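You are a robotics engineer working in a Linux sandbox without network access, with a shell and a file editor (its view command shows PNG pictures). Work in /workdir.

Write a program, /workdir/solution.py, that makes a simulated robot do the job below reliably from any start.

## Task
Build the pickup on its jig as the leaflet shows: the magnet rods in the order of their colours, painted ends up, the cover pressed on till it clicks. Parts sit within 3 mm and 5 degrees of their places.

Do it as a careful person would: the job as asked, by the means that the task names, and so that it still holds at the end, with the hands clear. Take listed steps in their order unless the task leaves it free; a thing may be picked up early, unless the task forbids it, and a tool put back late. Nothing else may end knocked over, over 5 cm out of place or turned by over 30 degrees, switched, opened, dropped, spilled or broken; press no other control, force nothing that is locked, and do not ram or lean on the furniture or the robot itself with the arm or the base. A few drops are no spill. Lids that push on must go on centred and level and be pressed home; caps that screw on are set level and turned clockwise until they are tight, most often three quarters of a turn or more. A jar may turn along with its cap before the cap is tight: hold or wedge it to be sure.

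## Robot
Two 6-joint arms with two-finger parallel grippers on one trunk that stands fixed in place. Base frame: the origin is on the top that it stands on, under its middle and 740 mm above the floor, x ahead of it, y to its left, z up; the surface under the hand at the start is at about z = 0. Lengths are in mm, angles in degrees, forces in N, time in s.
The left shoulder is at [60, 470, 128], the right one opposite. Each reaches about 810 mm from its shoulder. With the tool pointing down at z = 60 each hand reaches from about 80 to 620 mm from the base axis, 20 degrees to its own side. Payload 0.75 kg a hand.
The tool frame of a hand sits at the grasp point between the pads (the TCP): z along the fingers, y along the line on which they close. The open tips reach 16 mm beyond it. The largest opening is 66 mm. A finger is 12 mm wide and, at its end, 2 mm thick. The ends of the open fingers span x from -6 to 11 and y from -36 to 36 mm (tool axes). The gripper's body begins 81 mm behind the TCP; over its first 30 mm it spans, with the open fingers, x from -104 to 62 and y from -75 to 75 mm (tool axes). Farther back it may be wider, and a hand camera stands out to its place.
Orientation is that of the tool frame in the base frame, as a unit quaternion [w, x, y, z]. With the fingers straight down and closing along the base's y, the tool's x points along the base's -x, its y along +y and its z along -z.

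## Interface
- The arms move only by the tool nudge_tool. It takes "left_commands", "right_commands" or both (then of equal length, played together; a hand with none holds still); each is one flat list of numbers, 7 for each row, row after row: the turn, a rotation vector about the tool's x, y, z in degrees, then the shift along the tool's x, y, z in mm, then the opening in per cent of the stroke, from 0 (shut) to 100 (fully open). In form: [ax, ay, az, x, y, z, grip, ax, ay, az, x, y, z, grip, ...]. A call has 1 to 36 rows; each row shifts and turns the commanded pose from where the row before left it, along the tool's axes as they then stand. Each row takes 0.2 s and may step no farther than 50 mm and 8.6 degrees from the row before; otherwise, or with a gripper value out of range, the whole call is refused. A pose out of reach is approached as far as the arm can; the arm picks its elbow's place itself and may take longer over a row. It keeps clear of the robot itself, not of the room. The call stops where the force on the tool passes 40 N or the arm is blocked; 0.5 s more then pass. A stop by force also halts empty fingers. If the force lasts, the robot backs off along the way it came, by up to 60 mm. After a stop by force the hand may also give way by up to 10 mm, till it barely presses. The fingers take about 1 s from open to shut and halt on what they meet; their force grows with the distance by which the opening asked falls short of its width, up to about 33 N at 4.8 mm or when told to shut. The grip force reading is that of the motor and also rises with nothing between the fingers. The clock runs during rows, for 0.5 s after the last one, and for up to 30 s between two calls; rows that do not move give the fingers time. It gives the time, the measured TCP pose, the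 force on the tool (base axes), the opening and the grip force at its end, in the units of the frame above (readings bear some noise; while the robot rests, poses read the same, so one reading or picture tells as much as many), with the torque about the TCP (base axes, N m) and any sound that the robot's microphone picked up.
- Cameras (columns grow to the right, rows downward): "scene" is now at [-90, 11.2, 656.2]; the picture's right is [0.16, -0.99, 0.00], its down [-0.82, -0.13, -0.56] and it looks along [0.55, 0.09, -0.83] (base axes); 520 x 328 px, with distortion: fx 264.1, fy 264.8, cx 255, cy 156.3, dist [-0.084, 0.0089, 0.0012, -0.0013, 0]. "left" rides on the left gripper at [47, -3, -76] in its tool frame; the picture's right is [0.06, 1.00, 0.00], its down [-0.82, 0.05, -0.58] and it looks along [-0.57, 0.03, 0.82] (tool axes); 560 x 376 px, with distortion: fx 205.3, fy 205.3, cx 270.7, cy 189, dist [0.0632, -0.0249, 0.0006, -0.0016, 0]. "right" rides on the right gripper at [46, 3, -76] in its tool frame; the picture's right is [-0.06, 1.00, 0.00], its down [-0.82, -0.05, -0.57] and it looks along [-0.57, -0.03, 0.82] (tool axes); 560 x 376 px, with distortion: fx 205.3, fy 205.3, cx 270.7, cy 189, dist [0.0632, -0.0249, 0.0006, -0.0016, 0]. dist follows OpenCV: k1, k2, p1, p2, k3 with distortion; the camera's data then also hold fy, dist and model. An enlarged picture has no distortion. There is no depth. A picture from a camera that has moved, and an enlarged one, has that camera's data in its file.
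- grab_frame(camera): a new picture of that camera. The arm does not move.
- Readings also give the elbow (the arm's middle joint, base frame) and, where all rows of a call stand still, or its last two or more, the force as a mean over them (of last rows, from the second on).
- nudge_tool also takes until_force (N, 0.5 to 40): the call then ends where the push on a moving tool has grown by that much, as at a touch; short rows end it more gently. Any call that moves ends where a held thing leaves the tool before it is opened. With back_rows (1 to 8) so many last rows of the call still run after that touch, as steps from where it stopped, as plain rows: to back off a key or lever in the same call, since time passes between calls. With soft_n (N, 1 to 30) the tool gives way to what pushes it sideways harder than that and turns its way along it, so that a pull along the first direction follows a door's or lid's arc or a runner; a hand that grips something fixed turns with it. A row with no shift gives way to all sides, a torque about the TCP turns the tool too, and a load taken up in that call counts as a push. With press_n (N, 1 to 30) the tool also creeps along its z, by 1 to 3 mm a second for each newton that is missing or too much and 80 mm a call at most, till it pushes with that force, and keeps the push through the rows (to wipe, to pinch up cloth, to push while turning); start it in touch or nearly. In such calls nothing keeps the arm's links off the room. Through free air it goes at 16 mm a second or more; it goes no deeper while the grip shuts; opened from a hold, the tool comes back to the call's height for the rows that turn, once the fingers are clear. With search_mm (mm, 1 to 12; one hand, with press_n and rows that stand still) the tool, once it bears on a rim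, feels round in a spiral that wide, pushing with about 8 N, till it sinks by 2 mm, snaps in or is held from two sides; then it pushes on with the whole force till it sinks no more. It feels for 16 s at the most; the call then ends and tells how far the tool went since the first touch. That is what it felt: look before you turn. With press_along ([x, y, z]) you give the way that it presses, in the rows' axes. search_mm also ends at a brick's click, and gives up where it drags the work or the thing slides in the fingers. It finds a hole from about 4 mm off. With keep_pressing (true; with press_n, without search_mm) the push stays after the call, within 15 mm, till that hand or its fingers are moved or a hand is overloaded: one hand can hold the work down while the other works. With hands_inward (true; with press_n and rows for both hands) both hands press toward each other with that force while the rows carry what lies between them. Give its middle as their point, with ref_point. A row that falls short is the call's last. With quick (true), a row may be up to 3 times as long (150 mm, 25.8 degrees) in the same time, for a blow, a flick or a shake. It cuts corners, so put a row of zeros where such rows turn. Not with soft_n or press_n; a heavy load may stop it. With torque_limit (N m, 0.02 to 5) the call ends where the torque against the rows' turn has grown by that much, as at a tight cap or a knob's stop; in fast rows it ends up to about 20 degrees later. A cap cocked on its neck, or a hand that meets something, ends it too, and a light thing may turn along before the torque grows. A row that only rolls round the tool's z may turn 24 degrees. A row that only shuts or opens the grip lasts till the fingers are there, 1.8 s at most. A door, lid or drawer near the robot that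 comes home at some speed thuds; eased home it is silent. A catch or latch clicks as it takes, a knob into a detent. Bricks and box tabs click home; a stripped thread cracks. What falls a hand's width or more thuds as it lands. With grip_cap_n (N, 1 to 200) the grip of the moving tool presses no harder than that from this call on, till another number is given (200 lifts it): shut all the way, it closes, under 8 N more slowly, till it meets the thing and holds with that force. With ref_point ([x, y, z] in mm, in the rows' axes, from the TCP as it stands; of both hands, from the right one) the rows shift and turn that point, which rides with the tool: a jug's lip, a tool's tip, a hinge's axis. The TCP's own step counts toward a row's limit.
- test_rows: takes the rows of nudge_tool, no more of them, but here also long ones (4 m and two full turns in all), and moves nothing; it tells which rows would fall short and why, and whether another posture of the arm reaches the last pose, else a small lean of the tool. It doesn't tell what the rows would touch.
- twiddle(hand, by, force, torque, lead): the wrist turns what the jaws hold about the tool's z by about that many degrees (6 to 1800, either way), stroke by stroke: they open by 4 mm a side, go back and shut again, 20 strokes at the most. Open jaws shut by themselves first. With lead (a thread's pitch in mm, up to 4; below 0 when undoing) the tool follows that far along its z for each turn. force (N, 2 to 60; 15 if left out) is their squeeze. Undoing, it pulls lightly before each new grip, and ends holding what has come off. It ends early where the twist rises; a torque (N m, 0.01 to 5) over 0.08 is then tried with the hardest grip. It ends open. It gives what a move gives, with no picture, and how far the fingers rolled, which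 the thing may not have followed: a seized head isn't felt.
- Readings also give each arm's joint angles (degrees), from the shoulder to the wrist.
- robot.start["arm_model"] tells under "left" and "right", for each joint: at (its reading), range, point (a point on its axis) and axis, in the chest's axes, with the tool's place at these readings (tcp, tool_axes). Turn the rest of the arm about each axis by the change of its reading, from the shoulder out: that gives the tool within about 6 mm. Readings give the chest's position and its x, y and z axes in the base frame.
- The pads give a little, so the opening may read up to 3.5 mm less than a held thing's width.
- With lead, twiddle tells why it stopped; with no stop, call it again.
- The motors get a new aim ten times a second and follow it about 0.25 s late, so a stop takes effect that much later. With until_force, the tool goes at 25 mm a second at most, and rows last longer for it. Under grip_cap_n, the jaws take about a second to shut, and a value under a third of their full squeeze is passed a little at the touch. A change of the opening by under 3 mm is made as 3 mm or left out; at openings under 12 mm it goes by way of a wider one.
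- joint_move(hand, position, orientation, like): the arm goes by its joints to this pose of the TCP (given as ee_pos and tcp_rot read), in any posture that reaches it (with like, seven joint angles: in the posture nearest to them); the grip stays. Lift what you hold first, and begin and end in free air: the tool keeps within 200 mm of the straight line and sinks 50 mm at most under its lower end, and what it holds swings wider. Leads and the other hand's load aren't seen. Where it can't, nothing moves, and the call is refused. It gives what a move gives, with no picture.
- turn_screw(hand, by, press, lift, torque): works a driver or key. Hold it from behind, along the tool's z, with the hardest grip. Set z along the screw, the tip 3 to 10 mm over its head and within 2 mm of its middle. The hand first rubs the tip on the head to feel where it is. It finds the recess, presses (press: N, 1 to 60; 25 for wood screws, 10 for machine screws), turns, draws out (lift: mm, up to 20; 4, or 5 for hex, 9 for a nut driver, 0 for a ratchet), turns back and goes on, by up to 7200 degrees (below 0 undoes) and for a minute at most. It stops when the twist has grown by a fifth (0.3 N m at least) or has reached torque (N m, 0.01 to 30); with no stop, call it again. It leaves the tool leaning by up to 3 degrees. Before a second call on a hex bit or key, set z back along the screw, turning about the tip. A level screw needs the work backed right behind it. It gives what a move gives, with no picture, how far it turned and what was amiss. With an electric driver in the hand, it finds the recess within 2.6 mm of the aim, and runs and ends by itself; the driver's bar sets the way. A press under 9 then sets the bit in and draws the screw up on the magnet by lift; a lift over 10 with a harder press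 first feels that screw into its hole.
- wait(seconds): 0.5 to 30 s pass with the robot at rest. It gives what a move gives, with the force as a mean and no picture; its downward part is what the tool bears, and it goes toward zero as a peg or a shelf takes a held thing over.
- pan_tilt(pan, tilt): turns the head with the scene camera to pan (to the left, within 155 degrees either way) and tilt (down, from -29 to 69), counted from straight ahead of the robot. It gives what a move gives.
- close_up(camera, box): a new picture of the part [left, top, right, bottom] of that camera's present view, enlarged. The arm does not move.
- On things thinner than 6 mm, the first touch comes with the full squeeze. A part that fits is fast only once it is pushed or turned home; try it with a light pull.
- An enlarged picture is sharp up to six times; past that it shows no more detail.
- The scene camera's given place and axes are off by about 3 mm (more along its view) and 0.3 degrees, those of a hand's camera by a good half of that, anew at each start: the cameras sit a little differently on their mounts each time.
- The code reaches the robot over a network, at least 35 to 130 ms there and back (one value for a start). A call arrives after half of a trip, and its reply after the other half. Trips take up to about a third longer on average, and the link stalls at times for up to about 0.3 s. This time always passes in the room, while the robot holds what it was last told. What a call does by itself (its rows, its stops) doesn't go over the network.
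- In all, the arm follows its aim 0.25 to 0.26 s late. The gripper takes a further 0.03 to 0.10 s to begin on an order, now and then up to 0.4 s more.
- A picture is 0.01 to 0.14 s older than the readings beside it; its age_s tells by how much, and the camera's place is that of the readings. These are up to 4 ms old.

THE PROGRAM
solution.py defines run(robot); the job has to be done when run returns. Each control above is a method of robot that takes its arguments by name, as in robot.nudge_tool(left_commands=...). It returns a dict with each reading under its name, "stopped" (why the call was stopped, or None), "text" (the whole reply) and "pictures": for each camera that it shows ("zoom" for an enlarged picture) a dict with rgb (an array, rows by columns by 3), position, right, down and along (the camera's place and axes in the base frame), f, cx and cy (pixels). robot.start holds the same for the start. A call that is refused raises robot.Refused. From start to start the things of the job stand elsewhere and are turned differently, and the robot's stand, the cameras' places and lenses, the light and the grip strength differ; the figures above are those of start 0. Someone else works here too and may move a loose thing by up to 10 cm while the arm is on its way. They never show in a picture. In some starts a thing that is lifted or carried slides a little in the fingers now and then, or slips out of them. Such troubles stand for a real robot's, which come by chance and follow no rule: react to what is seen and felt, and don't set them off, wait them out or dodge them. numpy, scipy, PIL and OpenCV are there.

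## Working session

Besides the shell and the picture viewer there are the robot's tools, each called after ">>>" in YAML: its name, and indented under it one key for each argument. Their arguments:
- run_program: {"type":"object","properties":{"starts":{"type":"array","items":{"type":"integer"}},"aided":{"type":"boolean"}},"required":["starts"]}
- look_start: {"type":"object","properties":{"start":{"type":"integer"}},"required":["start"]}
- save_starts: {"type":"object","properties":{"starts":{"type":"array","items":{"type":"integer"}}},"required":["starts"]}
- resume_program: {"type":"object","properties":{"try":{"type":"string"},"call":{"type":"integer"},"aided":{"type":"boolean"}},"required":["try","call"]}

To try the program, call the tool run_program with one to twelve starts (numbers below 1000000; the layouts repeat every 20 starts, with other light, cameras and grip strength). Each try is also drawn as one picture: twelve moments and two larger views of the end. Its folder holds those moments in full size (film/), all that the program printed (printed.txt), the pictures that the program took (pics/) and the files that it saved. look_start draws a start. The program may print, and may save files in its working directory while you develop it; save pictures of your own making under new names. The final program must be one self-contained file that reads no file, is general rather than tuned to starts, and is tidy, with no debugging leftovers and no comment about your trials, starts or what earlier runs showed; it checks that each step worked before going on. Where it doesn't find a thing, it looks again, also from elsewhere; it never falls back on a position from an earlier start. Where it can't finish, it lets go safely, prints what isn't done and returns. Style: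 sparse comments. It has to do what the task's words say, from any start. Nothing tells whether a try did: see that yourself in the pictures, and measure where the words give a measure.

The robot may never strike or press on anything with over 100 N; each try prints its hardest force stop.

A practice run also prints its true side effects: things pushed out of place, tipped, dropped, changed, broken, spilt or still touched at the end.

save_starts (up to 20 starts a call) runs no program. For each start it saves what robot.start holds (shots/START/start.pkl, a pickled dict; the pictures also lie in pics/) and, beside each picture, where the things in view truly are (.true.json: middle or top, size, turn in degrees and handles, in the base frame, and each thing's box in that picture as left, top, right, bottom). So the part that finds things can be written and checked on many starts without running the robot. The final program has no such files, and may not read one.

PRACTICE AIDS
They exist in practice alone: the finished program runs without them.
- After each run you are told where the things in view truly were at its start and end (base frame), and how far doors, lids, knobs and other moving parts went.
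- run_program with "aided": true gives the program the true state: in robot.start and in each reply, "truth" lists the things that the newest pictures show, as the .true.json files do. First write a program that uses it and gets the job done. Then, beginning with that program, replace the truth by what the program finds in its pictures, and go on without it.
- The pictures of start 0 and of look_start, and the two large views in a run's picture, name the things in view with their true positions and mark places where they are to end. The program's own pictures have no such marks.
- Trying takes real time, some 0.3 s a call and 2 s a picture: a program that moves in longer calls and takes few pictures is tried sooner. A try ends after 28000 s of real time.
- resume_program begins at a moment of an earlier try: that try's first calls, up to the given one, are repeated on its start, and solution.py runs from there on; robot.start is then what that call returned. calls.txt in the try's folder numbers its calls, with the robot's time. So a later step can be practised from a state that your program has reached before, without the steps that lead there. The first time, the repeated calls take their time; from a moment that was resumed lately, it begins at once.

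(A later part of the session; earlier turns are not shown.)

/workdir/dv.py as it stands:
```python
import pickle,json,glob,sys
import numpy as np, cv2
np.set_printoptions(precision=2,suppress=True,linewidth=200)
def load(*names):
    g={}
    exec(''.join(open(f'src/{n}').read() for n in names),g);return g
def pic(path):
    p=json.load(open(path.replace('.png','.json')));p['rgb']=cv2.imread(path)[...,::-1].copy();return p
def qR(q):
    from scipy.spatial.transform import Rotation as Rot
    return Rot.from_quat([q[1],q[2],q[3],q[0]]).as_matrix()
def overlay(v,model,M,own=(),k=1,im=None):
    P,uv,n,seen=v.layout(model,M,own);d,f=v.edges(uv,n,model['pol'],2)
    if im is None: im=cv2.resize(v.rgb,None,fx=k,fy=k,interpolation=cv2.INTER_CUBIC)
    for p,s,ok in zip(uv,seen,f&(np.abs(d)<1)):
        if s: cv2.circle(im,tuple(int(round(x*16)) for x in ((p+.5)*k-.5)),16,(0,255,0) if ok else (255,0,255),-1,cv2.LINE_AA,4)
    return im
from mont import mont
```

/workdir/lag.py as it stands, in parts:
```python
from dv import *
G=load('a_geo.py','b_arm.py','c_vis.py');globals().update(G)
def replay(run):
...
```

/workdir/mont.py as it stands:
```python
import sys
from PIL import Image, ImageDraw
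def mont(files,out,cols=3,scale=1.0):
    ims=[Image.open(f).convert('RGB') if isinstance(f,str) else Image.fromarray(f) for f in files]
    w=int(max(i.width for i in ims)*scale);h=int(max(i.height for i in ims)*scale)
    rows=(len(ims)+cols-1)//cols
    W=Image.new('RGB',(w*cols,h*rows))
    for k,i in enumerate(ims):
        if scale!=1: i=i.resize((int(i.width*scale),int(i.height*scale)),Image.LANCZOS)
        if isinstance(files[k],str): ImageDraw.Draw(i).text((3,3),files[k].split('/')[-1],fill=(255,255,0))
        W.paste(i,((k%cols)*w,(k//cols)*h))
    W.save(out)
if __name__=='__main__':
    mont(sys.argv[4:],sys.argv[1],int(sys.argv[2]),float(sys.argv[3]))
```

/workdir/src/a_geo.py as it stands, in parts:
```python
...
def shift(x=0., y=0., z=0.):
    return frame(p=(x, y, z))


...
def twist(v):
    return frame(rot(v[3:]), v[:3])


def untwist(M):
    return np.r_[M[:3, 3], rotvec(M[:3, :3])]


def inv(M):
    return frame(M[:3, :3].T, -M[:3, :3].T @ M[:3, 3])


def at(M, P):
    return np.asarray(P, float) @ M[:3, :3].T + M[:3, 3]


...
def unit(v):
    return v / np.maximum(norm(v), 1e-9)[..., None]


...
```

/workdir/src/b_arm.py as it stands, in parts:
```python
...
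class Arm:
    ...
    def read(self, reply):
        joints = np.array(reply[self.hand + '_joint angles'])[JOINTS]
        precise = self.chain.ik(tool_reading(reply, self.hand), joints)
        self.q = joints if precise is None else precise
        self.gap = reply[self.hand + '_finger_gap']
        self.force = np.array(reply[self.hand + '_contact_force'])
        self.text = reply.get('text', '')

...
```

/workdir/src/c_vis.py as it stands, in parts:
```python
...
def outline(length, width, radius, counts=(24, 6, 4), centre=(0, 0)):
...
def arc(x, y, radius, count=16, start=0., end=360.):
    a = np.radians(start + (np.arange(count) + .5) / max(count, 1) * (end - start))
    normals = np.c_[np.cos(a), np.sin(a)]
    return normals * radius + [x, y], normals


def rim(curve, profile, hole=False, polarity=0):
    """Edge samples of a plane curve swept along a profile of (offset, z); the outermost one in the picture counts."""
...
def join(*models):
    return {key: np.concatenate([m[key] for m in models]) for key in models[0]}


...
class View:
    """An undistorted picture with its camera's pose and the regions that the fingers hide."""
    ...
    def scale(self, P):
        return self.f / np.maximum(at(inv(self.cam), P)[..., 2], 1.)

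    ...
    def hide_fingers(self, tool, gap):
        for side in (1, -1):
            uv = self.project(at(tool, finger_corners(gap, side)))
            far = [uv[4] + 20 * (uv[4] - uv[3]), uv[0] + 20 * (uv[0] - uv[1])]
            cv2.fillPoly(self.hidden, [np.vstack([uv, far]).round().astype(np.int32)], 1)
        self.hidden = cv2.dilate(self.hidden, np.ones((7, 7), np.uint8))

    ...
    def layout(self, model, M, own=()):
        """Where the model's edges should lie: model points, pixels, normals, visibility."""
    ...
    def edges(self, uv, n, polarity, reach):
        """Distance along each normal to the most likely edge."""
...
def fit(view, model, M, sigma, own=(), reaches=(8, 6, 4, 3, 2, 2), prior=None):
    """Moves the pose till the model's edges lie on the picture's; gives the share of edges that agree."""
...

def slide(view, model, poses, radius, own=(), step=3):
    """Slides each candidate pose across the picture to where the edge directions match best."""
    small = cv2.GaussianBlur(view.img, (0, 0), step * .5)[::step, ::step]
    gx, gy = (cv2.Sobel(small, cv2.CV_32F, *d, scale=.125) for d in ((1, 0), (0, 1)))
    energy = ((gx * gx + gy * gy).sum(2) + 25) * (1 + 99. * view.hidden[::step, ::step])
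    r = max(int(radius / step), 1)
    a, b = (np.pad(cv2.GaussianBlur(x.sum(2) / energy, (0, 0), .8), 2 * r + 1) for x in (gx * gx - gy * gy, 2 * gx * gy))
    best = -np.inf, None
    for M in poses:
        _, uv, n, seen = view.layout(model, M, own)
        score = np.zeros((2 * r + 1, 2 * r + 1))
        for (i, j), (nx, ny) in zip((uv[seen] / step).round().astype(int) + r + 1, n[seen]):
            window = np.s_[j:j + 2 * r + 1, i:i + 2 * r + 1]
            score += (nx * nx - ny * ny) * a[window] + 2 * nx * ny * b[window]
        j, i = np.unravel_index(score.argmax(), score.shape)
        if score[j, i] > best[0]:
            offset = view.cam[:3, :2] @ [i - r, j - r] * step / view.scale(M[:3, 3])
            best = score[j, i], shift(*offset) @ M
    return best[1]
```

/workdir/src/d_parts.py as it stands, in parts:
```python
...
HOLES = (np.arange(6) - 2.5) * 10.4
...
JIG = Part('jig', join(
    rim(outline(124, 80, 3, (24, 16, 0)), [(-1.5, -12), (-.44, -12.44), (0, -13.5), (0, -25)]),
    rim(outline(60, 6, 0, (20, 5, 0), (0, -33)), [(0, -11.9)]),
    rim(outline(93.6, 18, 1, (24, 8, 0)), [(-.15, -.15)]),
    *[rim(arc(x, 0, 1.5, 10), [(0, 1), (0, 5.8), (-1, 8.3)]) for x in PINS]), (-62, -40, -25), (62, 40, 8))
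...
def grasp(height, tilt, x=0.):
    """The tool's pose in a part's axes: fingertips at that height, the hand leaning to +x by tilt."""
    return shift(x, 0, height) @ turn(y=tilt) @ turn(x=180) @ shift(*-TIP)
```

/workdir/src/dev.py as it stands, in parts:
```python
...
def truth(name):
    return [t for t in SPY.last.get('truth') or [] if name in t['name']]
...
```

View /tmp/m1.png

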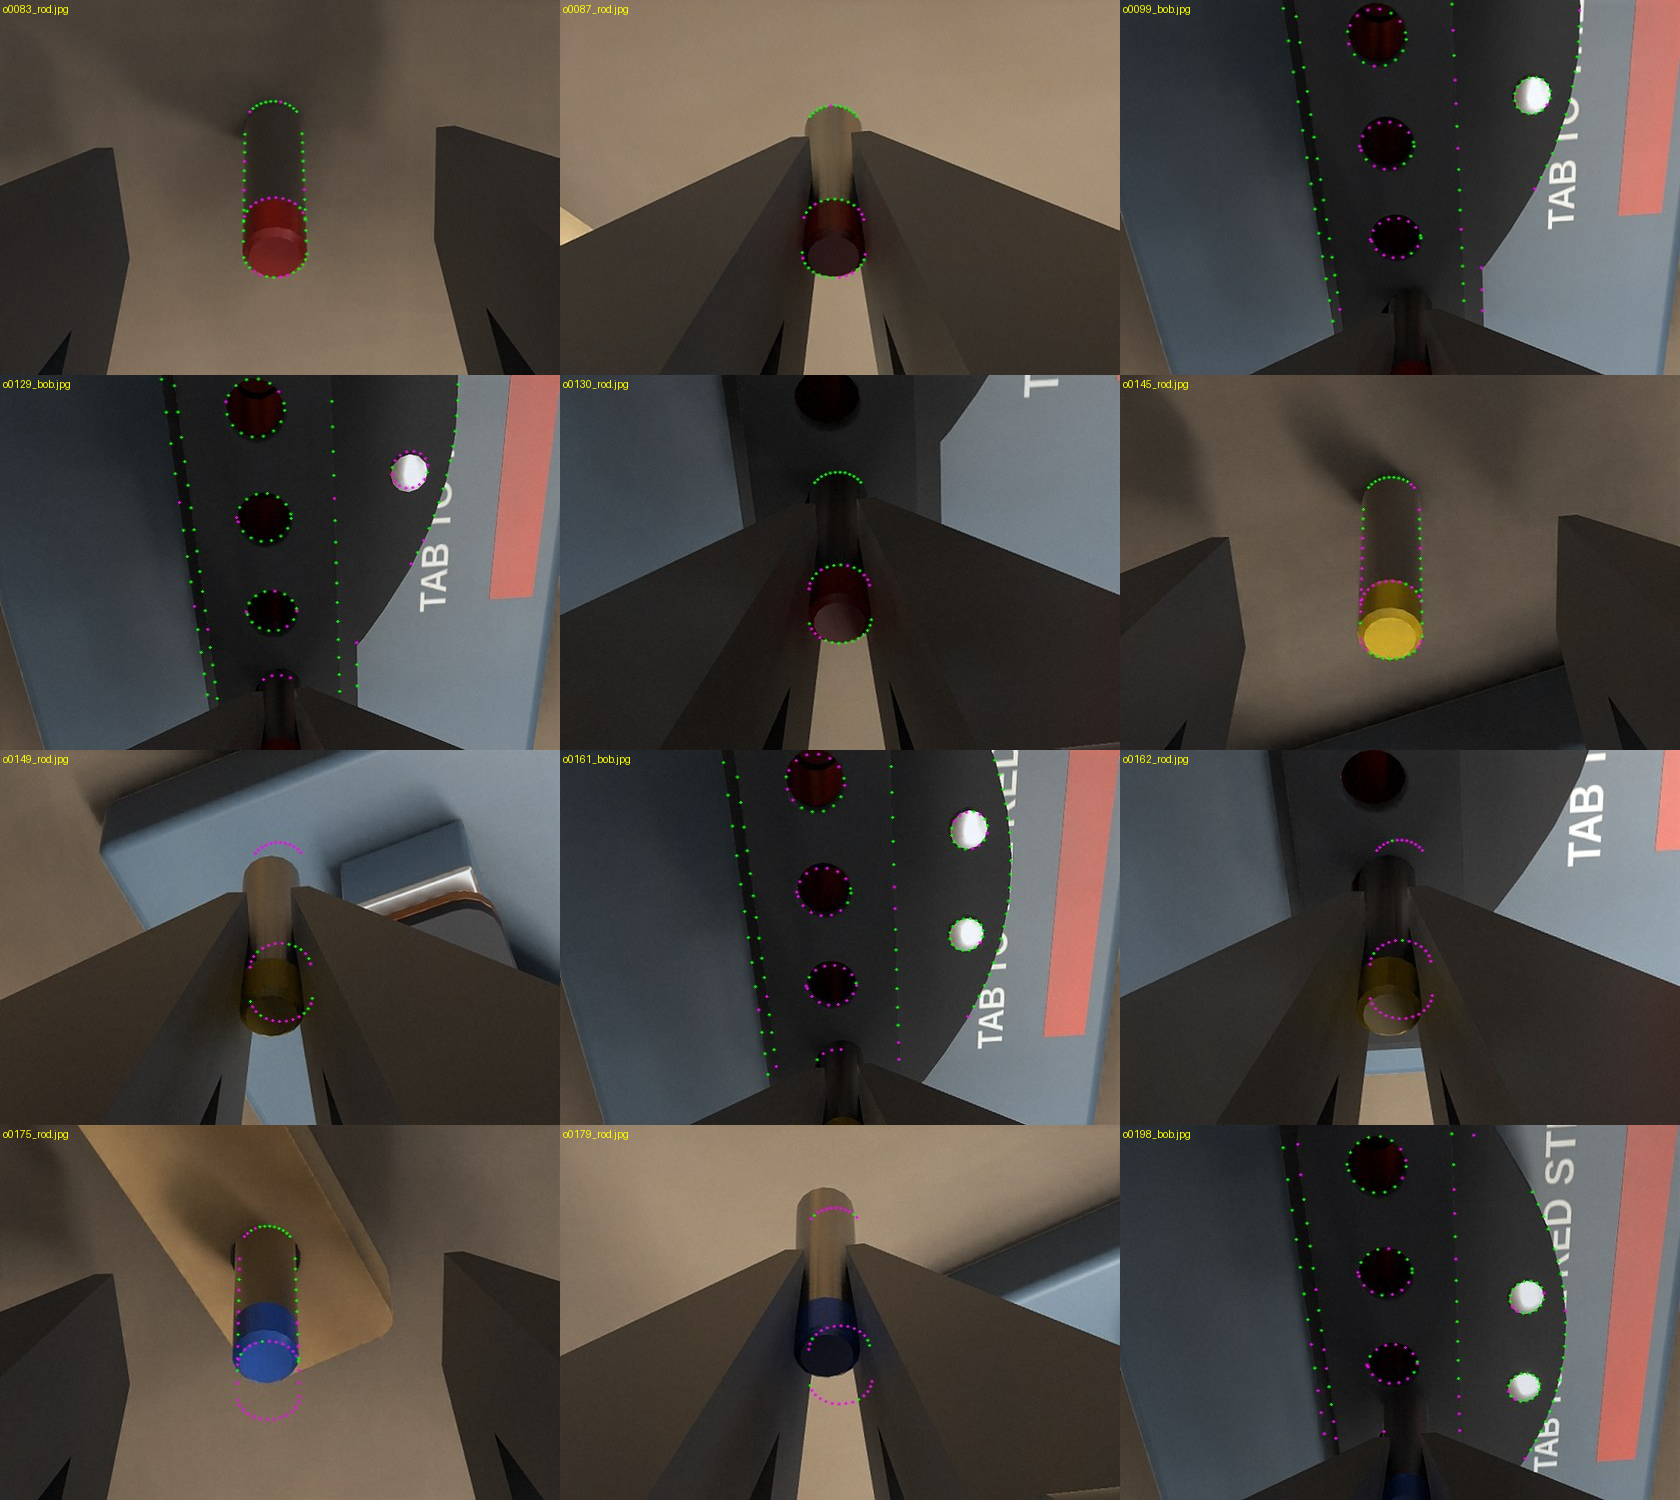

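```bash
cd /workdir; cat >> dv.py <<'E'
def run_data(d):
    """log entries and a map from my call number to picture file"""
    L=pickle.load(open(d+'/log.pkl','rb'))
    files=sorted((f for f in glob.glob(d+'/pics/*.png') if '/000_' not in f),key=lambda f:int(f.split('/')[-1].split('_')[0]))
    ns=[e['n'] for e in L if e['kind']=='call' and e['name'] in('close_up','grab_frame')]
    return L,dict(zip(ns,files))
E
python3 - <<'E'
from dv import *
L,F=run_data('runs/014_start12')
print(len(F),F[83],F[203])
out=[]
for n in (83,87,145,149,175,179,199):
    im=cv2.imread(F[n])[50:310,205:345]
    im=(255*(im/255.)**.6).astype(np.uint8)
    out.append(cv2.resize(im,None,fx=2,fy=2,interpolation=cv2.INTER_CUBIC))
cv2.imwrite('/tmp/m2.png',np.hstack(out))
E
```

```text
76 runs/014_start12/pics/101_zoom.png runs/014_start12/pics/234_zoom.png
```

View /tmp/m2.png

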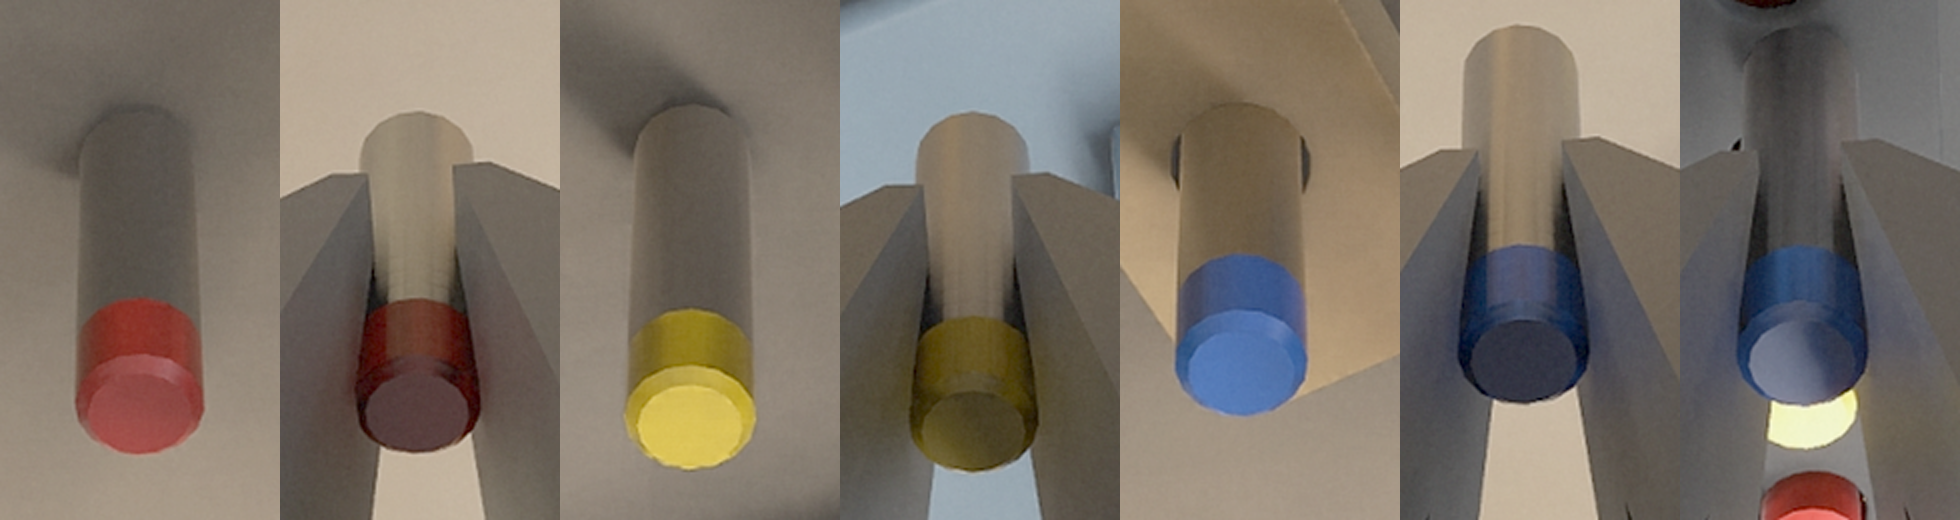

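```bash
cd /workdir; d=runs/014_start12; python3 mont.py /tmp/m1.png 3 1 $d/o0007_jig.jpg $d/o0009_jig.jpg $d/o0011_jig.jpg $d/o0015_jig.jpg $d/o0037_bothj.jpg $d/o0064_bothj.jpg && echo ok
```

```text
ok
```

View /tmp/m1.png

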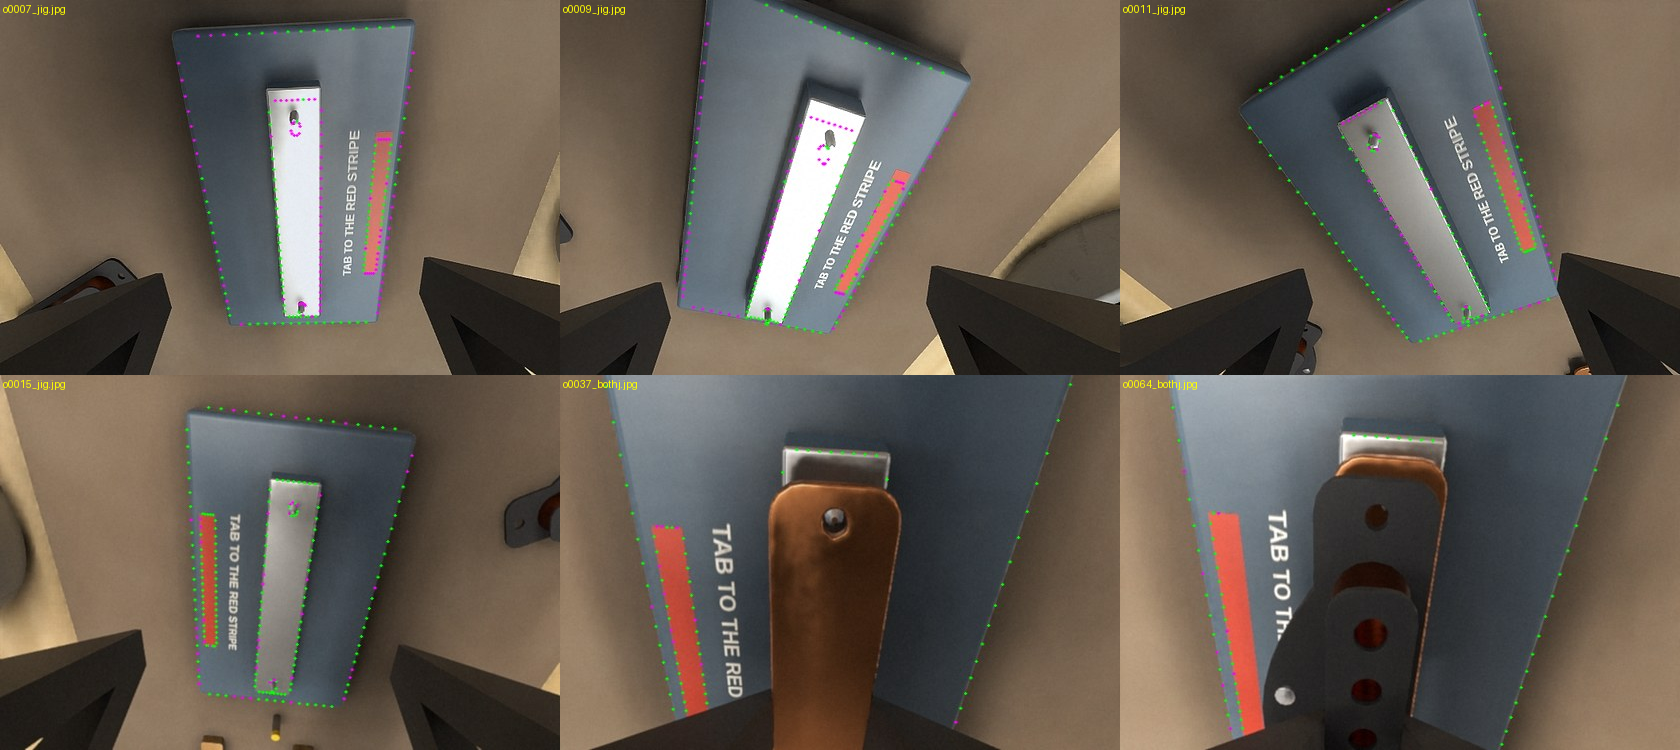

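```bash
cd /workdir; ls runs/014_start12/film; python3 - <<'E'
import json,glob,numpy as np
for s in range(20):
    d=glob.glob(f'runs/00[45]_start{s}')[0]
    T=json.load(open(d+'/truth.json'))
    T=T if isinstance(T,list) else T.get('truth',T)
    if s==0: print([ (t['name'],t['centre'],t['size'],t['yaw']) for t in T if not any(k in t['name'] for k in ('rod','bobbin','cover','plate'))])
    g=lambda n:[t for t in T if n in t['name']]
    lf=g('leaflet')[0]
    far=[(t['name'].split()[0] if 'rod' in t['name'] else t['name'].split()[-1],[int(x) for x in t['centre'][:2]],int(t['yaw'])) for t in T if any(k in t['name'] for k in ('rod','bobbin','cover')) and (t['centre'][0]>330 or t['centre'][0]<110)]
    print(s,'jig',[int(x) for x in g('jig')[0]['centre'][:2]],'leaf',[int(x) for x in lf['centre'][:2]],int(lf['yaw']),far)
E
```

```text
00_0s.png
01_17s.png
02_36s.png
03_53s.png
04_71s.png
05_89s.png
06_106s.png
07_128s.png
08_153s.png
09_180s.png
10_213s.png
11_236s.png
[('pickup jig', [275.0, 40.0, 26.0], [124.0, 80.0, 34.0], -90.0), ('brown parts board', [295.0, 40.0, 9.0], [560.0, 260.0, 18.0], -90.0), ('pickup leaflet', [560.0, 40.0, 133.0], [420.0, 193.0, 265.0], -90.0)]
0 jig [275, 40] leaf [560, 40] -90 [('cover', [413, 196], 135), ('short', [383, 50], -156)]
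1 jig [175, 40] leaf [463, 27] -89 [('medium', [56, -230], 106)]
2 jig [275, 40] leaf [546, 75] -91 [('short', [406, 137], -42), ('cover', [391, -87], -142)]
3 jig [175, 40] leaf [454, 102] -89 [('medium', [76, -86], -71), ('medium', [91, -254], 60)]
4 jig [275, 40] leaf [558, 11] -89 [('cover', [366, -83], -173), ('medium', [76, -148], -101), ('short', [392, 139], 47)]
5 jig [175, 40] leaf [450, 97] -88 []
6 jig [275, 40] leaf [551, 29] -92 [('bobbin', [371, 111], 125), ('short', [347, -59], -156), ('medium', [334, -200], -108), ('cover', [376, 246], 100)]
7 jig [175, 40] leaf [460, 40] -90 [('cover', [332, 258], -106), ('short', [85, 13], 119)]
8 jig [275, -10] leaf [559, -38] -87 [('bobbin', [377, -73], -42), ('short', [397, -206], 1), ('cover', [407, 92], 95)]
9 jig [275, 40] leaf [544, -8] -90 [('bobbin', [374, -45], -157), ('short', [360, 54], -80)]
10 jig [225, 40] leaf [515, 31] -89 [('short', [385, 18], -26), ('cover', [349, 257], 174)]
11 jig [225, -60] leaf [507, -21] -88 [('bobbin', [350, -59], -107)]
12 jig [175, -10] leaf [464, -2] -89 []
13 jig [175, -10] leaf [451, -131] -91 [('short', [100, 98], 156), ('medium', [82, -119], -101), ('medium', [66, -257], 84)]
14 jig [175, 40] leaf [463, 70] -89 [('short', [335, -245], 108)]
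15 jig [275, -10] leaf [560, -10] -90 [('bobbin', [407, 0], -144), ('short', [398, -80], 14), ('medium', [377, -250], 34), ('cover', [385, 84], -19)]
16 jig [225, -10] leaf [497, -39] -92 [('cover', [341, 213], -124)]
17 jig [275, 40] leaf [560, 40] -90 [('bobbin', [399, -75], -21), ('short', [410, 59], -140), ('cover', [388, 152], 32)]
18 jig [175, 40] leaf [460, 40] -90 [('medium', [51, 206], -143), ('short', [98, -109], 103), ('medium', [75, -204], -178)]
19 jig [175, -10] leaf [454, 27] -88 [('short', [97, 1], -47), ('medium', [73, -279], 6)]
```

```bash
cd /workdir; python3 mont.py /tmp/m1.png 2 0.9 runs/014_start12/film/04_71s.png $(ls runs/005_start15/film/11*) $(ls runs/005_start19/film/11*) runs/005_start15/pics/003_scene.png && python3 -c "
from PIL import Image; print(Image.open('/tmp/m1.png').size)"
```

```text
(1152, 720)
```

View /tmp/m1.png

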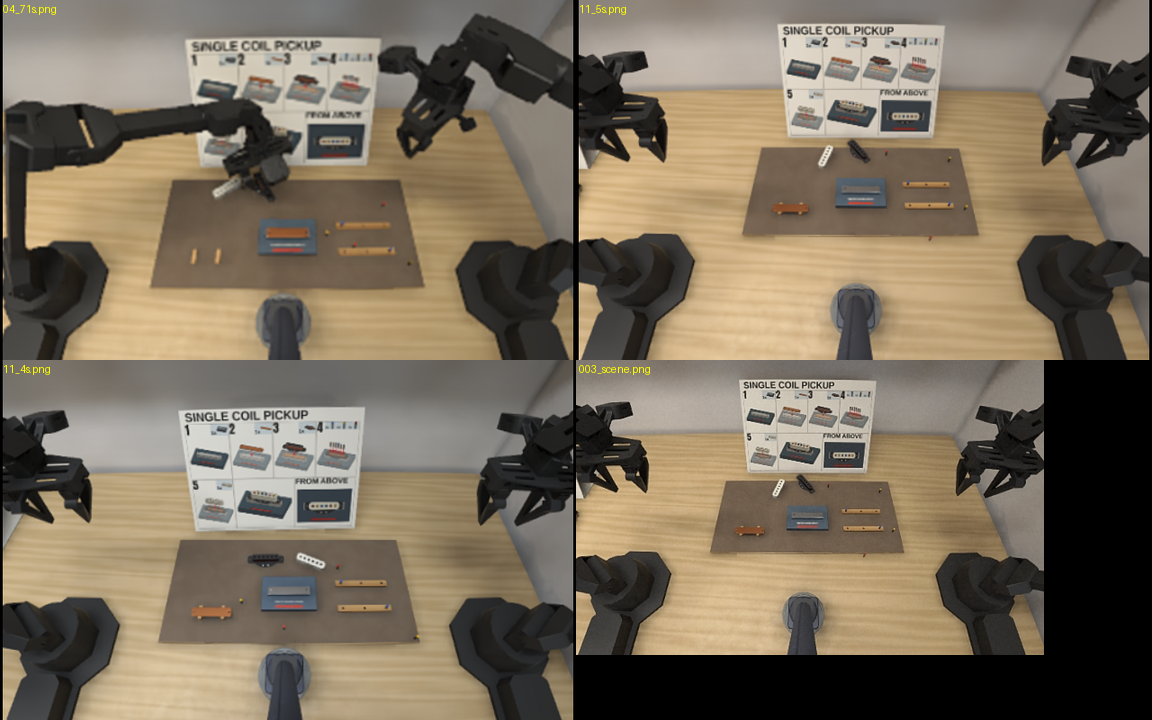

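```bash
cd /workdir; cat > capfit.py <<'E'
from dv import *
g=load('a_geo.py','b_arm.py','c_vis.py','d_parts.py');globals().update(g)
L,F=run_data('runs/014_start12')
V={e['n']:e for e in L if e['kind']=='view'}
def view(n):
    v=View(pic(F[n]));v.cam=V[n]['cam'];v.tool=V[n]['tool'];return v
def cap(Lr,rt=2.05,ch=.8,cl=4,R=2.5):
    return join(rim(arc(0,0,R,32),[(rt-R,Lr),(0,Lr-ch),(0,Lr-cl)]),rim(arc(0,0,rt,20),[(0,Lr)]))
# profile of the cap along the picture's vertical through its middle, in a free-standing view
for n,Lr in ((83,18),(145,19.5),(175,21),(80,18),(139,19.5)):
    v=view(n);M=V[n]['poses'][0]
    if n==175: M=M@shift(z=-5)
    best=None
    for rt in (1.9,2.0,2.1):
      for ch in (.5,.65,.8,1.):
        for cl in (3.5,4,4.5,5):
            m=cap(Lr,rt,ch,cl)
            M0=slide(v,m,[M],25,step=2)
            Fm,q=fit(v,m,M0,(8,8,8,.3,.3,.01),reaches=(4,3,2,2))
            P,uv,nn,seen=v.layout(m,Fm);d,f=v.edges(uv,nn,m['pol'],2)
            e=np.sqrt(np.mean(np.minimum(d[f]**2,1)))+ (~f).mean()
            if best is None or e<best[0]: best=(e,rt,ch,cl,q,Fm[:3,3],at(inv(v.tool),Fm[:3,3]))
    print(n,*[np.round(b,2) for b in best],'old',M[:3,3].round(1))
E
python3 capfit.py
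```

```text
83 0.5 2.0 0.5 4 0.83 [ 250.45 -235.6     8.75] [ 6.17 -0.22 25.06] old [ 250.9 -235.1    7.6]
145 0.56 2.0 0.5 4 0.85 [182.49 -97.67  10.58] [ 7.51 -0.31 25.84] old [183.4 -95.2   7.3]
175 0.5 2.0 0.5 4 0.83 [ 202.2  -133.12   10.03] [ 9.27 -1.12 26.59] old [ 204.3 -128.4    3.3]
80 0.58 2.0 0.5 4 0.73 [ 251.07 -235.34    8.16] [ 7.91  0.73 37.31] old [ 251.6 -234.8    7. ]
139 0.53 2.0 0.65 4 0.79 [182.23 -98.27  11.96] [ 9.12 -1.64 37.95] old [183.  -96.3   8.8]
```

```bash
cd /workdir; cat > capfit2.py <<'E'
from dv import *
g=load('a_geo.py','b_arm.py','c_vis.py','d_parts.py');globals().update(g)
L,F=run_data('runs/014_start12')
V={e['n']:e for e in L if e['kind']=='view'}
def view(n):
    v=View(pic(F[n]));v.cam=V[n]['cam'];v.tool=V[n]['tool'];return v
def cap(Lr,eye,foot,R=2.5):
    facing=np.degrees(np.arctan2(eye[1],eye[0]))
    e=[rim(arc(0,0,R,32),[(-.5,Lr),(0,Lr-.5),(0,Lr-4)]),rim(arc(0,0,2,12,facing-90,facing+90),[(0,Lr)])]
    if foot: e.append(rim(arc(0,0,R,12,facing-70,facing+70),[(-.5,0),(0,.5)]))
    return join(*e)
ims=[]
for n,nb,Lr,slot in ((87,0,18,0),(100,99,18,0),(107,106,18,0),(114,113,18,0),(123,122,18,0),(130,129,18,0),(149,0,19.5,1),(162,161,19.5,1),(179,0,21,2),(190,189,21,2),(199,198,21,2)):
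    v=view(n);M=v.tool@inv(grasp(Lr-7,12))@shift(z=0)
    eye=at(inv(M),v.cam[:3,3])
    m=cap(Lr,eye,0)
    M0=slide(v,m,[M],45,step=2)
    Fm,q=fit(v,m,M0,(3,.5,3,.3,.5,.01),reaches=(4,3,2,2),prior=M)
    m=cap(Lr,eye,1)
    M1,q1=fit(v,m,Fm,(3,.5,3,.5,2,.01),reaches=(6,4,3,2,2),prior=M)
    ims.append(overlay(v,m,M1)[50:310,205:345])
    s=''
    if nb:
        B=V[nb]['poses'][0]@shift(HOLES[slot],0,15)
        s=(at(inv(B),Fm[:3,3]),at(inv(B),M1[:3,3]))
    print(n,round(q,2),round(q1,2),at(inv(v.tool),Fm[:3,3]),untwist(inv(M)@M1)[[3,4]],at(inv(v.tool),M1[:3,3]),*s)
cv2.imwrite('/tmp/m1.png',np.hstack(ims)[...,::-1])
E
python3 capfit2.py
```

```text
87 0.75 0.7 [ 5.77 -0.03 25.38] [-0.19  0.94] [ 5.09  0.   26.16]
100 0.82 0.77 [ 5.87 -0.01 25.19] [-0.03  0.13] [ 5.87  0.   25.15] [ 2.65 -1.06  0.24] [ 2.66 -1.07  0.27]
107 0.82 0.7 [ 5.86 -0.01 25.21] [-0.06  0.07] [ 5.85  0.01 25.21] [ 2.62 -2.15 -0.05] [ 2.61 -2.17 -0.04]
114 0.82 0.73 [ 5.89 -0.01 25.14] [0.01 0.05] [ 5.87 -0.01 25.16] [ 1.7  -0.25 -0.27] [ 1.68 -0.25 -0.29]
123 0.77 0.71 [ 5.91 -0.01 25.18] [0.   0.02] [ 5.94 -0.01 25.12] [ 2.83 -1.91  0.28] [ 2.87 -1.91  0.33]
130 0.82 0.71 [ 5.87 -0.02 25.26] [0.07 0.98] [ 5.06 -0.08 26.3 ] [ 1.45 -0.45 -0.76] [ 0.47 -0.39 -1.64]
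149 0.82 0.8 [ 6.18 -0.03 25.95] [-0.13  1.55] [ 5.23 -0.03 26.88]
162 0.7 0.68 [ 6.16  0.02 26.16] [0.01 1.69] [ 5.37 -0.01 26.64] [ 1.9  -0.69 -0.78] [ 1.05 -0.66 -1.12]
179 0.82 0.75 [ 8.32  0.02 26.71] [0.18 1.99] [ 7.34 -0.08 27.49]
190 0.68 0.7 [ 8.41  0.   26.61] [-0.01  1.14] [ 8.13  0.01 26.58] [ 4.9  -0.77 -0.37] [ 4.63 -0.77 -0.28]
199 0.73 0.66 [ 8.41  0.   26.62] [0.12 1.34] [ 8.01 -0.04 26.7 ] [ 5.93 -1.29 -0.59] [ 5.51 -1.25 -0.59]
```

View /tmp/m1.png

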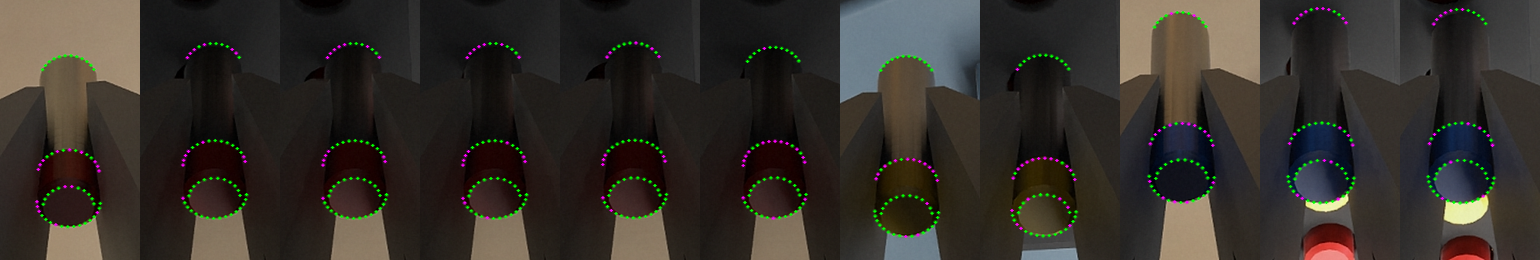

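```bash
cd /workdir
python3 - <<'E'
import re
s=open('src/c_vis.py').read()
i=s.index('def slide(')
s=s[:i]+'''def slide(view, model, poses, radius, own=(), step=3):
    """Slides each candidate pose across the picture to where the edge directions match best; the best come first."""
    small = cv2.GaussianBlur(view.img, (0, 0), step * .5)[::step, ::step]
    gx, gy = (cv2.Sobel(small, cv2.CV_32F, *d, scale=.125) for d in ((1, 0), (0, 1)))
    energy = ((gx * gx + gy * gy).sum(2) + 25) * (1 + 99. * view.hidden[::step, ::step])
    r = max(int(radius / step), 1)
    a, b = (np.pad(cv2.GaussianBlur(x.sum(2) / energy, (0, 0), .8), 2 * r + 1) for x in (gx * gx - gy * gy, 2 * gx * gy))
    found = []
    for M in poses:
        _, uv, n, seen = view.layout(model, M, own)
        score = np.zeros((2 * r + 1, 2 * r + 1))
        for (i, j), (nx, ny) in zip((uv[seen] / step).round().astype(int) + r + 1, n[seen]):
            window = np.s_[j:j + 2 * r + 1, i:i + 2 * r + 1]
            score += (nx * nx - ny * ny) * a[window] + 2 * nx * ny * b[window]
        j, i = np.unravel_index(score.argmax(), score.shape)
        offset = view.cam[:3, :2] @ [i - r, j - r] * step / view.scale(M[:3, 3])
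        found.append((score[j, i], shift(*offset) @ M))
    return [M for _, M in sorted(found, key=lambda pair: -pair[0])]


def locate(view, model, M, sigma, radius, own=(), guesses=24, reaches=(6, 4, 3, 2, 2), step=3):
    """Searches round a pose that is known to about sigma, and to a radius in mm across the picture."""
    ray = unit(at(inv(M), view.cam[:3, 3]))
    scatter = np.random.default_rng(0).uniform(-1, 1, (guesses, 4)) * np.r_[sigma[2], sigma[3:]]
    poses = [M] + [M @ twist(np.r_[ray * s[0], s[1:]]) for s in scatter]
    starts = slide(view, model, poses, radius * view.scale(M[:3, 3]), own, step)[:4]
    return max((fit(view, model, start, sigma, own, reaches, M) for start in starts), key=lambda pair: pair[1])
'''
open('src/c_vis.py','w').write(s)
E
cat > jt.py <<'E'
from dv import *
import time
g=load('a_geo.py','b_arm.py','c_vis.py','d_parts.py');globals().update(g)
rng=np.random.default_rng(1)
for d in ('runs/014_start12','runs/014_start16','runs/013_start16'):
    L,F=run_data(d)
    for e in L:
        if e['kind']=='view' and e['name']=='jig':
            v=View(pic(F[e['n']]));v.cam=e['cam'];v.hide_fingers(e['tool'],66)
            out=[];t=time.time()
            for k in range(6):
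                E=twist(rng.normal(size=6)*[3,3,3,2.5,2.5,2.5]);C=v.cam@shift(z=60)
                M=C@E@inv(C)@e['poses'][0]
                out.append(locate(v,JIG.edges,M,(20,20,12,6,6,7),30,guesses=80))
            B=max(out,key=lambda p:p[1])[0]
            print(e['n'],'%.2fs'%((time.time()-t)/6),[round(q,2) for _,q in out],[round(np.abs(untwist(inv(B)@M)).max(),1) for M,_ in out],untwist(inv(e['poses'][0])@B))
E
python3 jt.py 2>&1 | sed 's/np.float64//g'
```

```text
7 0.20s [(0.64), (0.65), (0.66), (0.62), (0.66), (0.61)] [(3.9), (0.0), (0.0), (3.9), (0.0), (5.2)] [ 3.15 -0.22  2.2   1.67  1.54 -0.01]
9 0.19s [(0.61), (0.67), (0.65), (0.6), (0.66), (0.7)] [(3.3), (0.1), (0.0), (5.0), (0.0), (0.0)] [ 5.47  0.94  3.72  1.42  1.73 -0.58]
11 0.20s [(0.68), (0.74), (0.74), (0.73), (0.67), (0.74)] [(0.7), (0.0), (0.1), (0.1), (0.3), (0.1)] [ 0.08 -0.01 -0.07  0.07  0.07  0.02]
15 0.19s [(0.82), (0.81), (0.7), (0.84), (0.83), (0.81)] [(0.2), (0.0), (0.6), (0.0), (0.1), (0.0)] [0.01 0.   0.   0.02 0.09 0.01]
17 0.20s [(0.68), (0.7), (0.72), (0.73), (0.72), (0.74)] [(0.5), (0.0), (0.9), (0.9), (0.0), (0.0)] [ 0.02  0.    0.06 -0.02 -0.11  0.01]
19 0.20s [(0.77), (0.81), (0.8), (0.8), (0.78), (0.8)] [(0.2), (0.0), (0.1), (0.0), (0.1), (0.0)] [ 0.04 -0.01 -0.09 -0.06  0.01 -0.03]
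7 0.19s [(0.64), (0.64), (0.61), (0.58), (0.64), (0.63)] [(0.0), (0.3), (0.1), (3.3), (0.1), (0.0)] [0.31 0.01 2.05 2.03 0.09 0.16]
9 0.18s [(0.64), (0.65), (0.66), (0.19), (0.66), (0.65)] [(0.1), (1.8), (0.0), (8.8), (4.0), (4.2)] [-1.66 -1.39 -3.88 -1.31  0.89 -0.24]
11 0.19s [(0.71), (0.58), (0.69), (0.72), (0.67), (0.66)] [(0.0), (3.0), (1.2), (0.0), (1.2), (0.2)] [ 0.2   0.16 -0.98 -1.12  1.23  0.04]
15 0.19s [(0.83), (0.82), (0.85), (0.82), (0.84), (0.82)] [(0.0), (0.1), (0.0), (0.1), (0.1), (0.1)] [-0.03  0.01  0.07 -0.06 -0.03 -0.01]
17 0.20s [(0.81), (0.79), (0.81), (0.8), (0.79), (0.78)] [(0.0), (0.1), (0.1), (0.8), (0.8), (0.0)] [-0.01  0.    0.01 -0.01 -0.02 -0.  ]
19 0.19s [(0.86), (0.82), (0.85), (0.84), (0.83), (0.84)] [(0.0), (0.0), (0.0), (0.0), (0.1), (0.0)] [ 0.01  0.01 -0.   -0.02 -0.02  0.02]
7 0.19s [(0.68), (0.68), (0.57), (0.68), (0.67), (0.66)] [(0.0), (0.9), (2.9), (0.0), (2.8), (0.0)] [-0.07  0.03  0.24 -0.22  0.82  0.05]
9 0.21s [(0.68), (0.68), (0.68), (0.59), (0.6), (0.57)] [(0.0), (0.0), (0.0), (2.2), (3.3), (3.5)] [-0.01 -0.01  0.01  0.01  0.   -0.  ]
11 0.19s [(0.54), (0.72), (0.63), (0.58), (0.7), (0.59)] [(1.4), (0.0), (1.4), (1.7), (0.7), (1.3)] [-0.37  0.01 -0.1   0.02 -0.19 -0.04]
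15 0.18s [(0.84), (0.84), (0.85), (0.82), (0.84), (0.84)] [(0.1), (0.0), (0.0), (0.1), (0.0), (0.1)] [ 0.    0.   -0.01 -0.   -0.04  0.  ]
17 0.20s [(0.85), (0.89), (0.85), (0.44), (0.81), (0.84)] [(0.0), (0.0), (0.3), (3.5), (0.3), (0.3)] [ 0.26  0.01 -0.04 -0.01  0.12  0.04]
19 0.21s [(0.82), (0.85), (0.35), (0.88), (0.87), (0.46)] [(0.1), (0.0), (6.1), (0.0), (0.0), (4.1)] [-0.    0.    0.02  0.02  0.01 -0.01]
```

```bash
cd /workdir; cat > jt2.py <<'E'
from dv import *
g=load('a_geo.py','b_arm.py','c_vis.py','d_parts.py');globals().update(g)
ims=[]
for d,n in (('runs/014_start12',9),('runs/014_start16',9)):
    L,F=run_data(d)
    e=[e for e in L if e['kind']=='view' and e['n']==n][0]
    v=View(pic(F[e['n']]));v.cam=e['cam'];v.hide_fingers(e['tool'],66)
    M,q=locate(v,JIG.edges,e['poses'][0],(20,20,12,6,6,7),30,guesses=200)
    v.rgb=(255*(v.rgb/255.)**.7).astype(np.uint8)
    ims.append(overlay(v,JIG.edges,M,k=2.6)[:,200:1200]);print(q)
cv2.imwrite('/tmp/m1.png',np.hstack(ims)[...,::-1])
E
python3 jt2.py
```

```text
0.6763285024154589
0.616504854368932
```

View /tmp/m1.png

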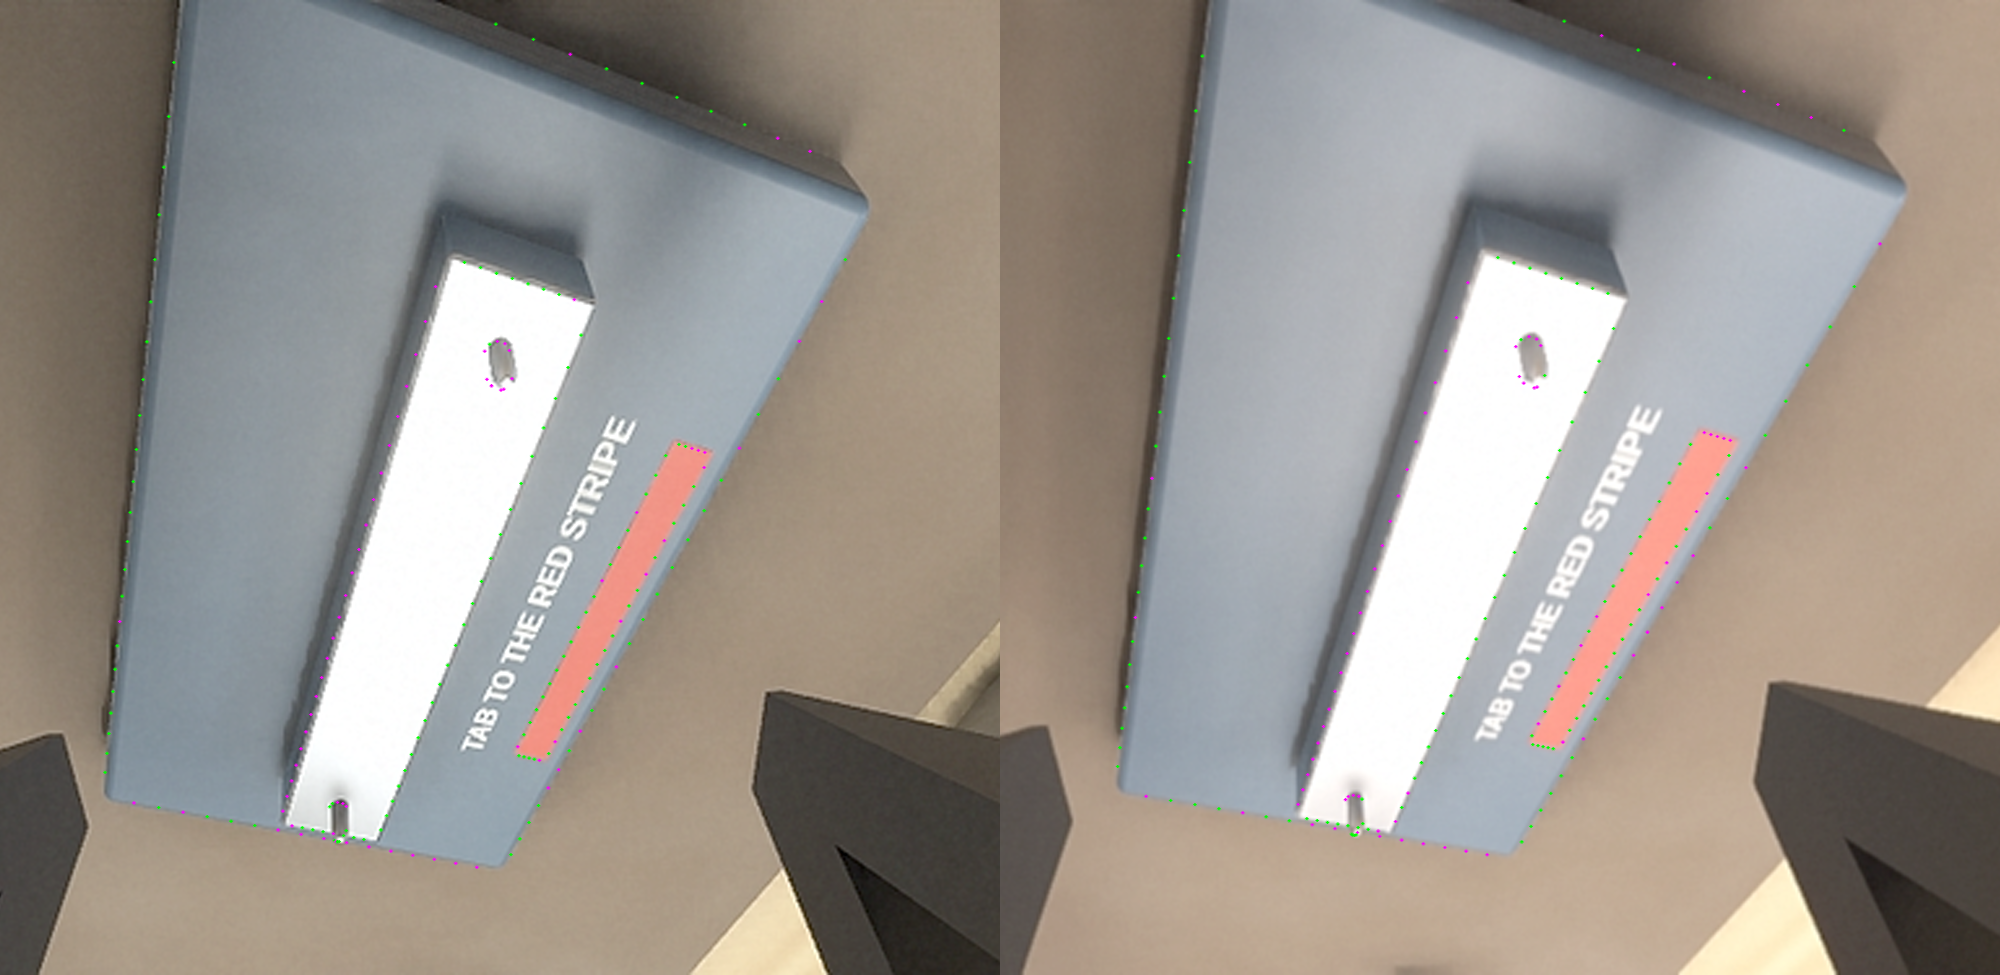

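```bash
cd /workdir; cat > jt3.py <<'E'
from dv import *
g=load('a_geo.py','b_arm.py','c_vis.py','d_parts.py');globals().update(g)
P0=dict(zt=-12,ch=1.5,W=80,sl=60,sw=6,sy=-33,bl=93.3,bw=17.7,px=39,ph=8.3,pr=1.5)
def model(p):
    z,c=p['zt'],p['ch']
    return join(rim(outline(124,p['W'],3,(24,16,0)),[(-c,z),(-.3*c,z-.3*c),(0,z-c)]),
      rim(outline(p['sl'],p['sw'],0,(20,6,0),(0,p['sy'])),[(0,z+.1)]),
      rim(outline(p['bl'],p['bw'],1,(24,8,0)),[(0,-.15)],polarity=-1),
      *[rim(arc(x,0,p['pr'],10),[(0,.3),(0,p['ph']-2.5),(-1,p['ph'])]) for x in (-p['px'],p['px'])])
D=[]
for d in ('runs/014_start12','runs/014_start16','runs/013_start16','runs/013_start12'):
    L,F=run_data(d)
    for e in L:
        if e['kind']=='view' and e['name']=='jig':
            v=View(pic(F[e['n']]));v.cam=e['cam'];v.hide_fingers(e['tool'],66)
            M,q=locate(v,model(P0),e['poses'][0],(20,20,12,6,6,7),30,guesses=120)
            D.append([v,M]);print(round(q,2),end=' ')
print()
def score(p,keep=False):
    m=model(p);s=[]
    for it in D:
        v,M=it
        M,q=fit(v,m,M,(50,)*6,reaches=(3,2))
        if keep: it[1]=M
        P,uv,n,seen=v.layout(m,M);d,f=v.edges(uv,n,m['pol'],2)
        s.append(np.mean(np.where(f,np.minimum(d**2,1.5),1.5)[seen]))
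    return np.mean(s)
p=dict(P0);best=score(p,True);print(best)
for step in (.4,.2,.1):
    for k in p:
        for sg in (1,-1):
            while True:
                t=dict(p);t[k]+=sg*step;s=score(t)
                if s<best-1e-4: best,p=s,t
                else: break
    best=score(p,True);print(best,{k:round(x,2) for k,x in p.items()})
print([round(fit(v,model(p),M,(50,)*6,reaches=(2,))[1],2) for v,M in D])
E
time python3 jt3.py | sed 's/np.float64//g'
```

```text
0.63 0.64 0.73 0.81 0.7 0.81 0.63 0.61 0.7 0.86 0.82 0.84 0.65 0.71 0.77 0.86 0.86 0.84 0.62 0.7 0.82 0.86 0.82 0.78 
0.4538280391308039
0.43604971903623263 {'zt': -12, 'ch': 1.9, 'W': 80, 'sl': 60, 'sw': 6, 'sy': -33, 'bl': 93.3, 'bw': 17.7, 'px': 39, 'ph': 8.7, 'pr': 1.5}
0.4427547383913099 {'zt': -12, 'ch': 1.9, 'W': 80, 'sl': 60, 'sw': 6, 'sy': -33, 'bl': 93.3, 'bw': 17.7, 'px': 39, 'ph': 8.7, 'pr': 1.5}
0.43906658273181315 {'zt': -12, 'ch': 1.9, 'W': 80, 'sl': 60, 'sw': 6, 'sy': -33, 'bl': 93.3, 'bw': 17.6, 'px': 39, 'ph': 8.7, 'pr': 1.5}
[(0.67), (0.64), (0.73), (0.86), (0.69), (0.76), (0.62), (0.67), (0.62), (0.86), (0.77), (0.86), (0.69), (0.73), (0.71), (0.89), (0.86), (0.83), (0.64), (0.71), (0.78), (0.83), (0.79), (0.81)]
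real	0m13.735s
user	0m13.776s
sys	0m0.081s
```

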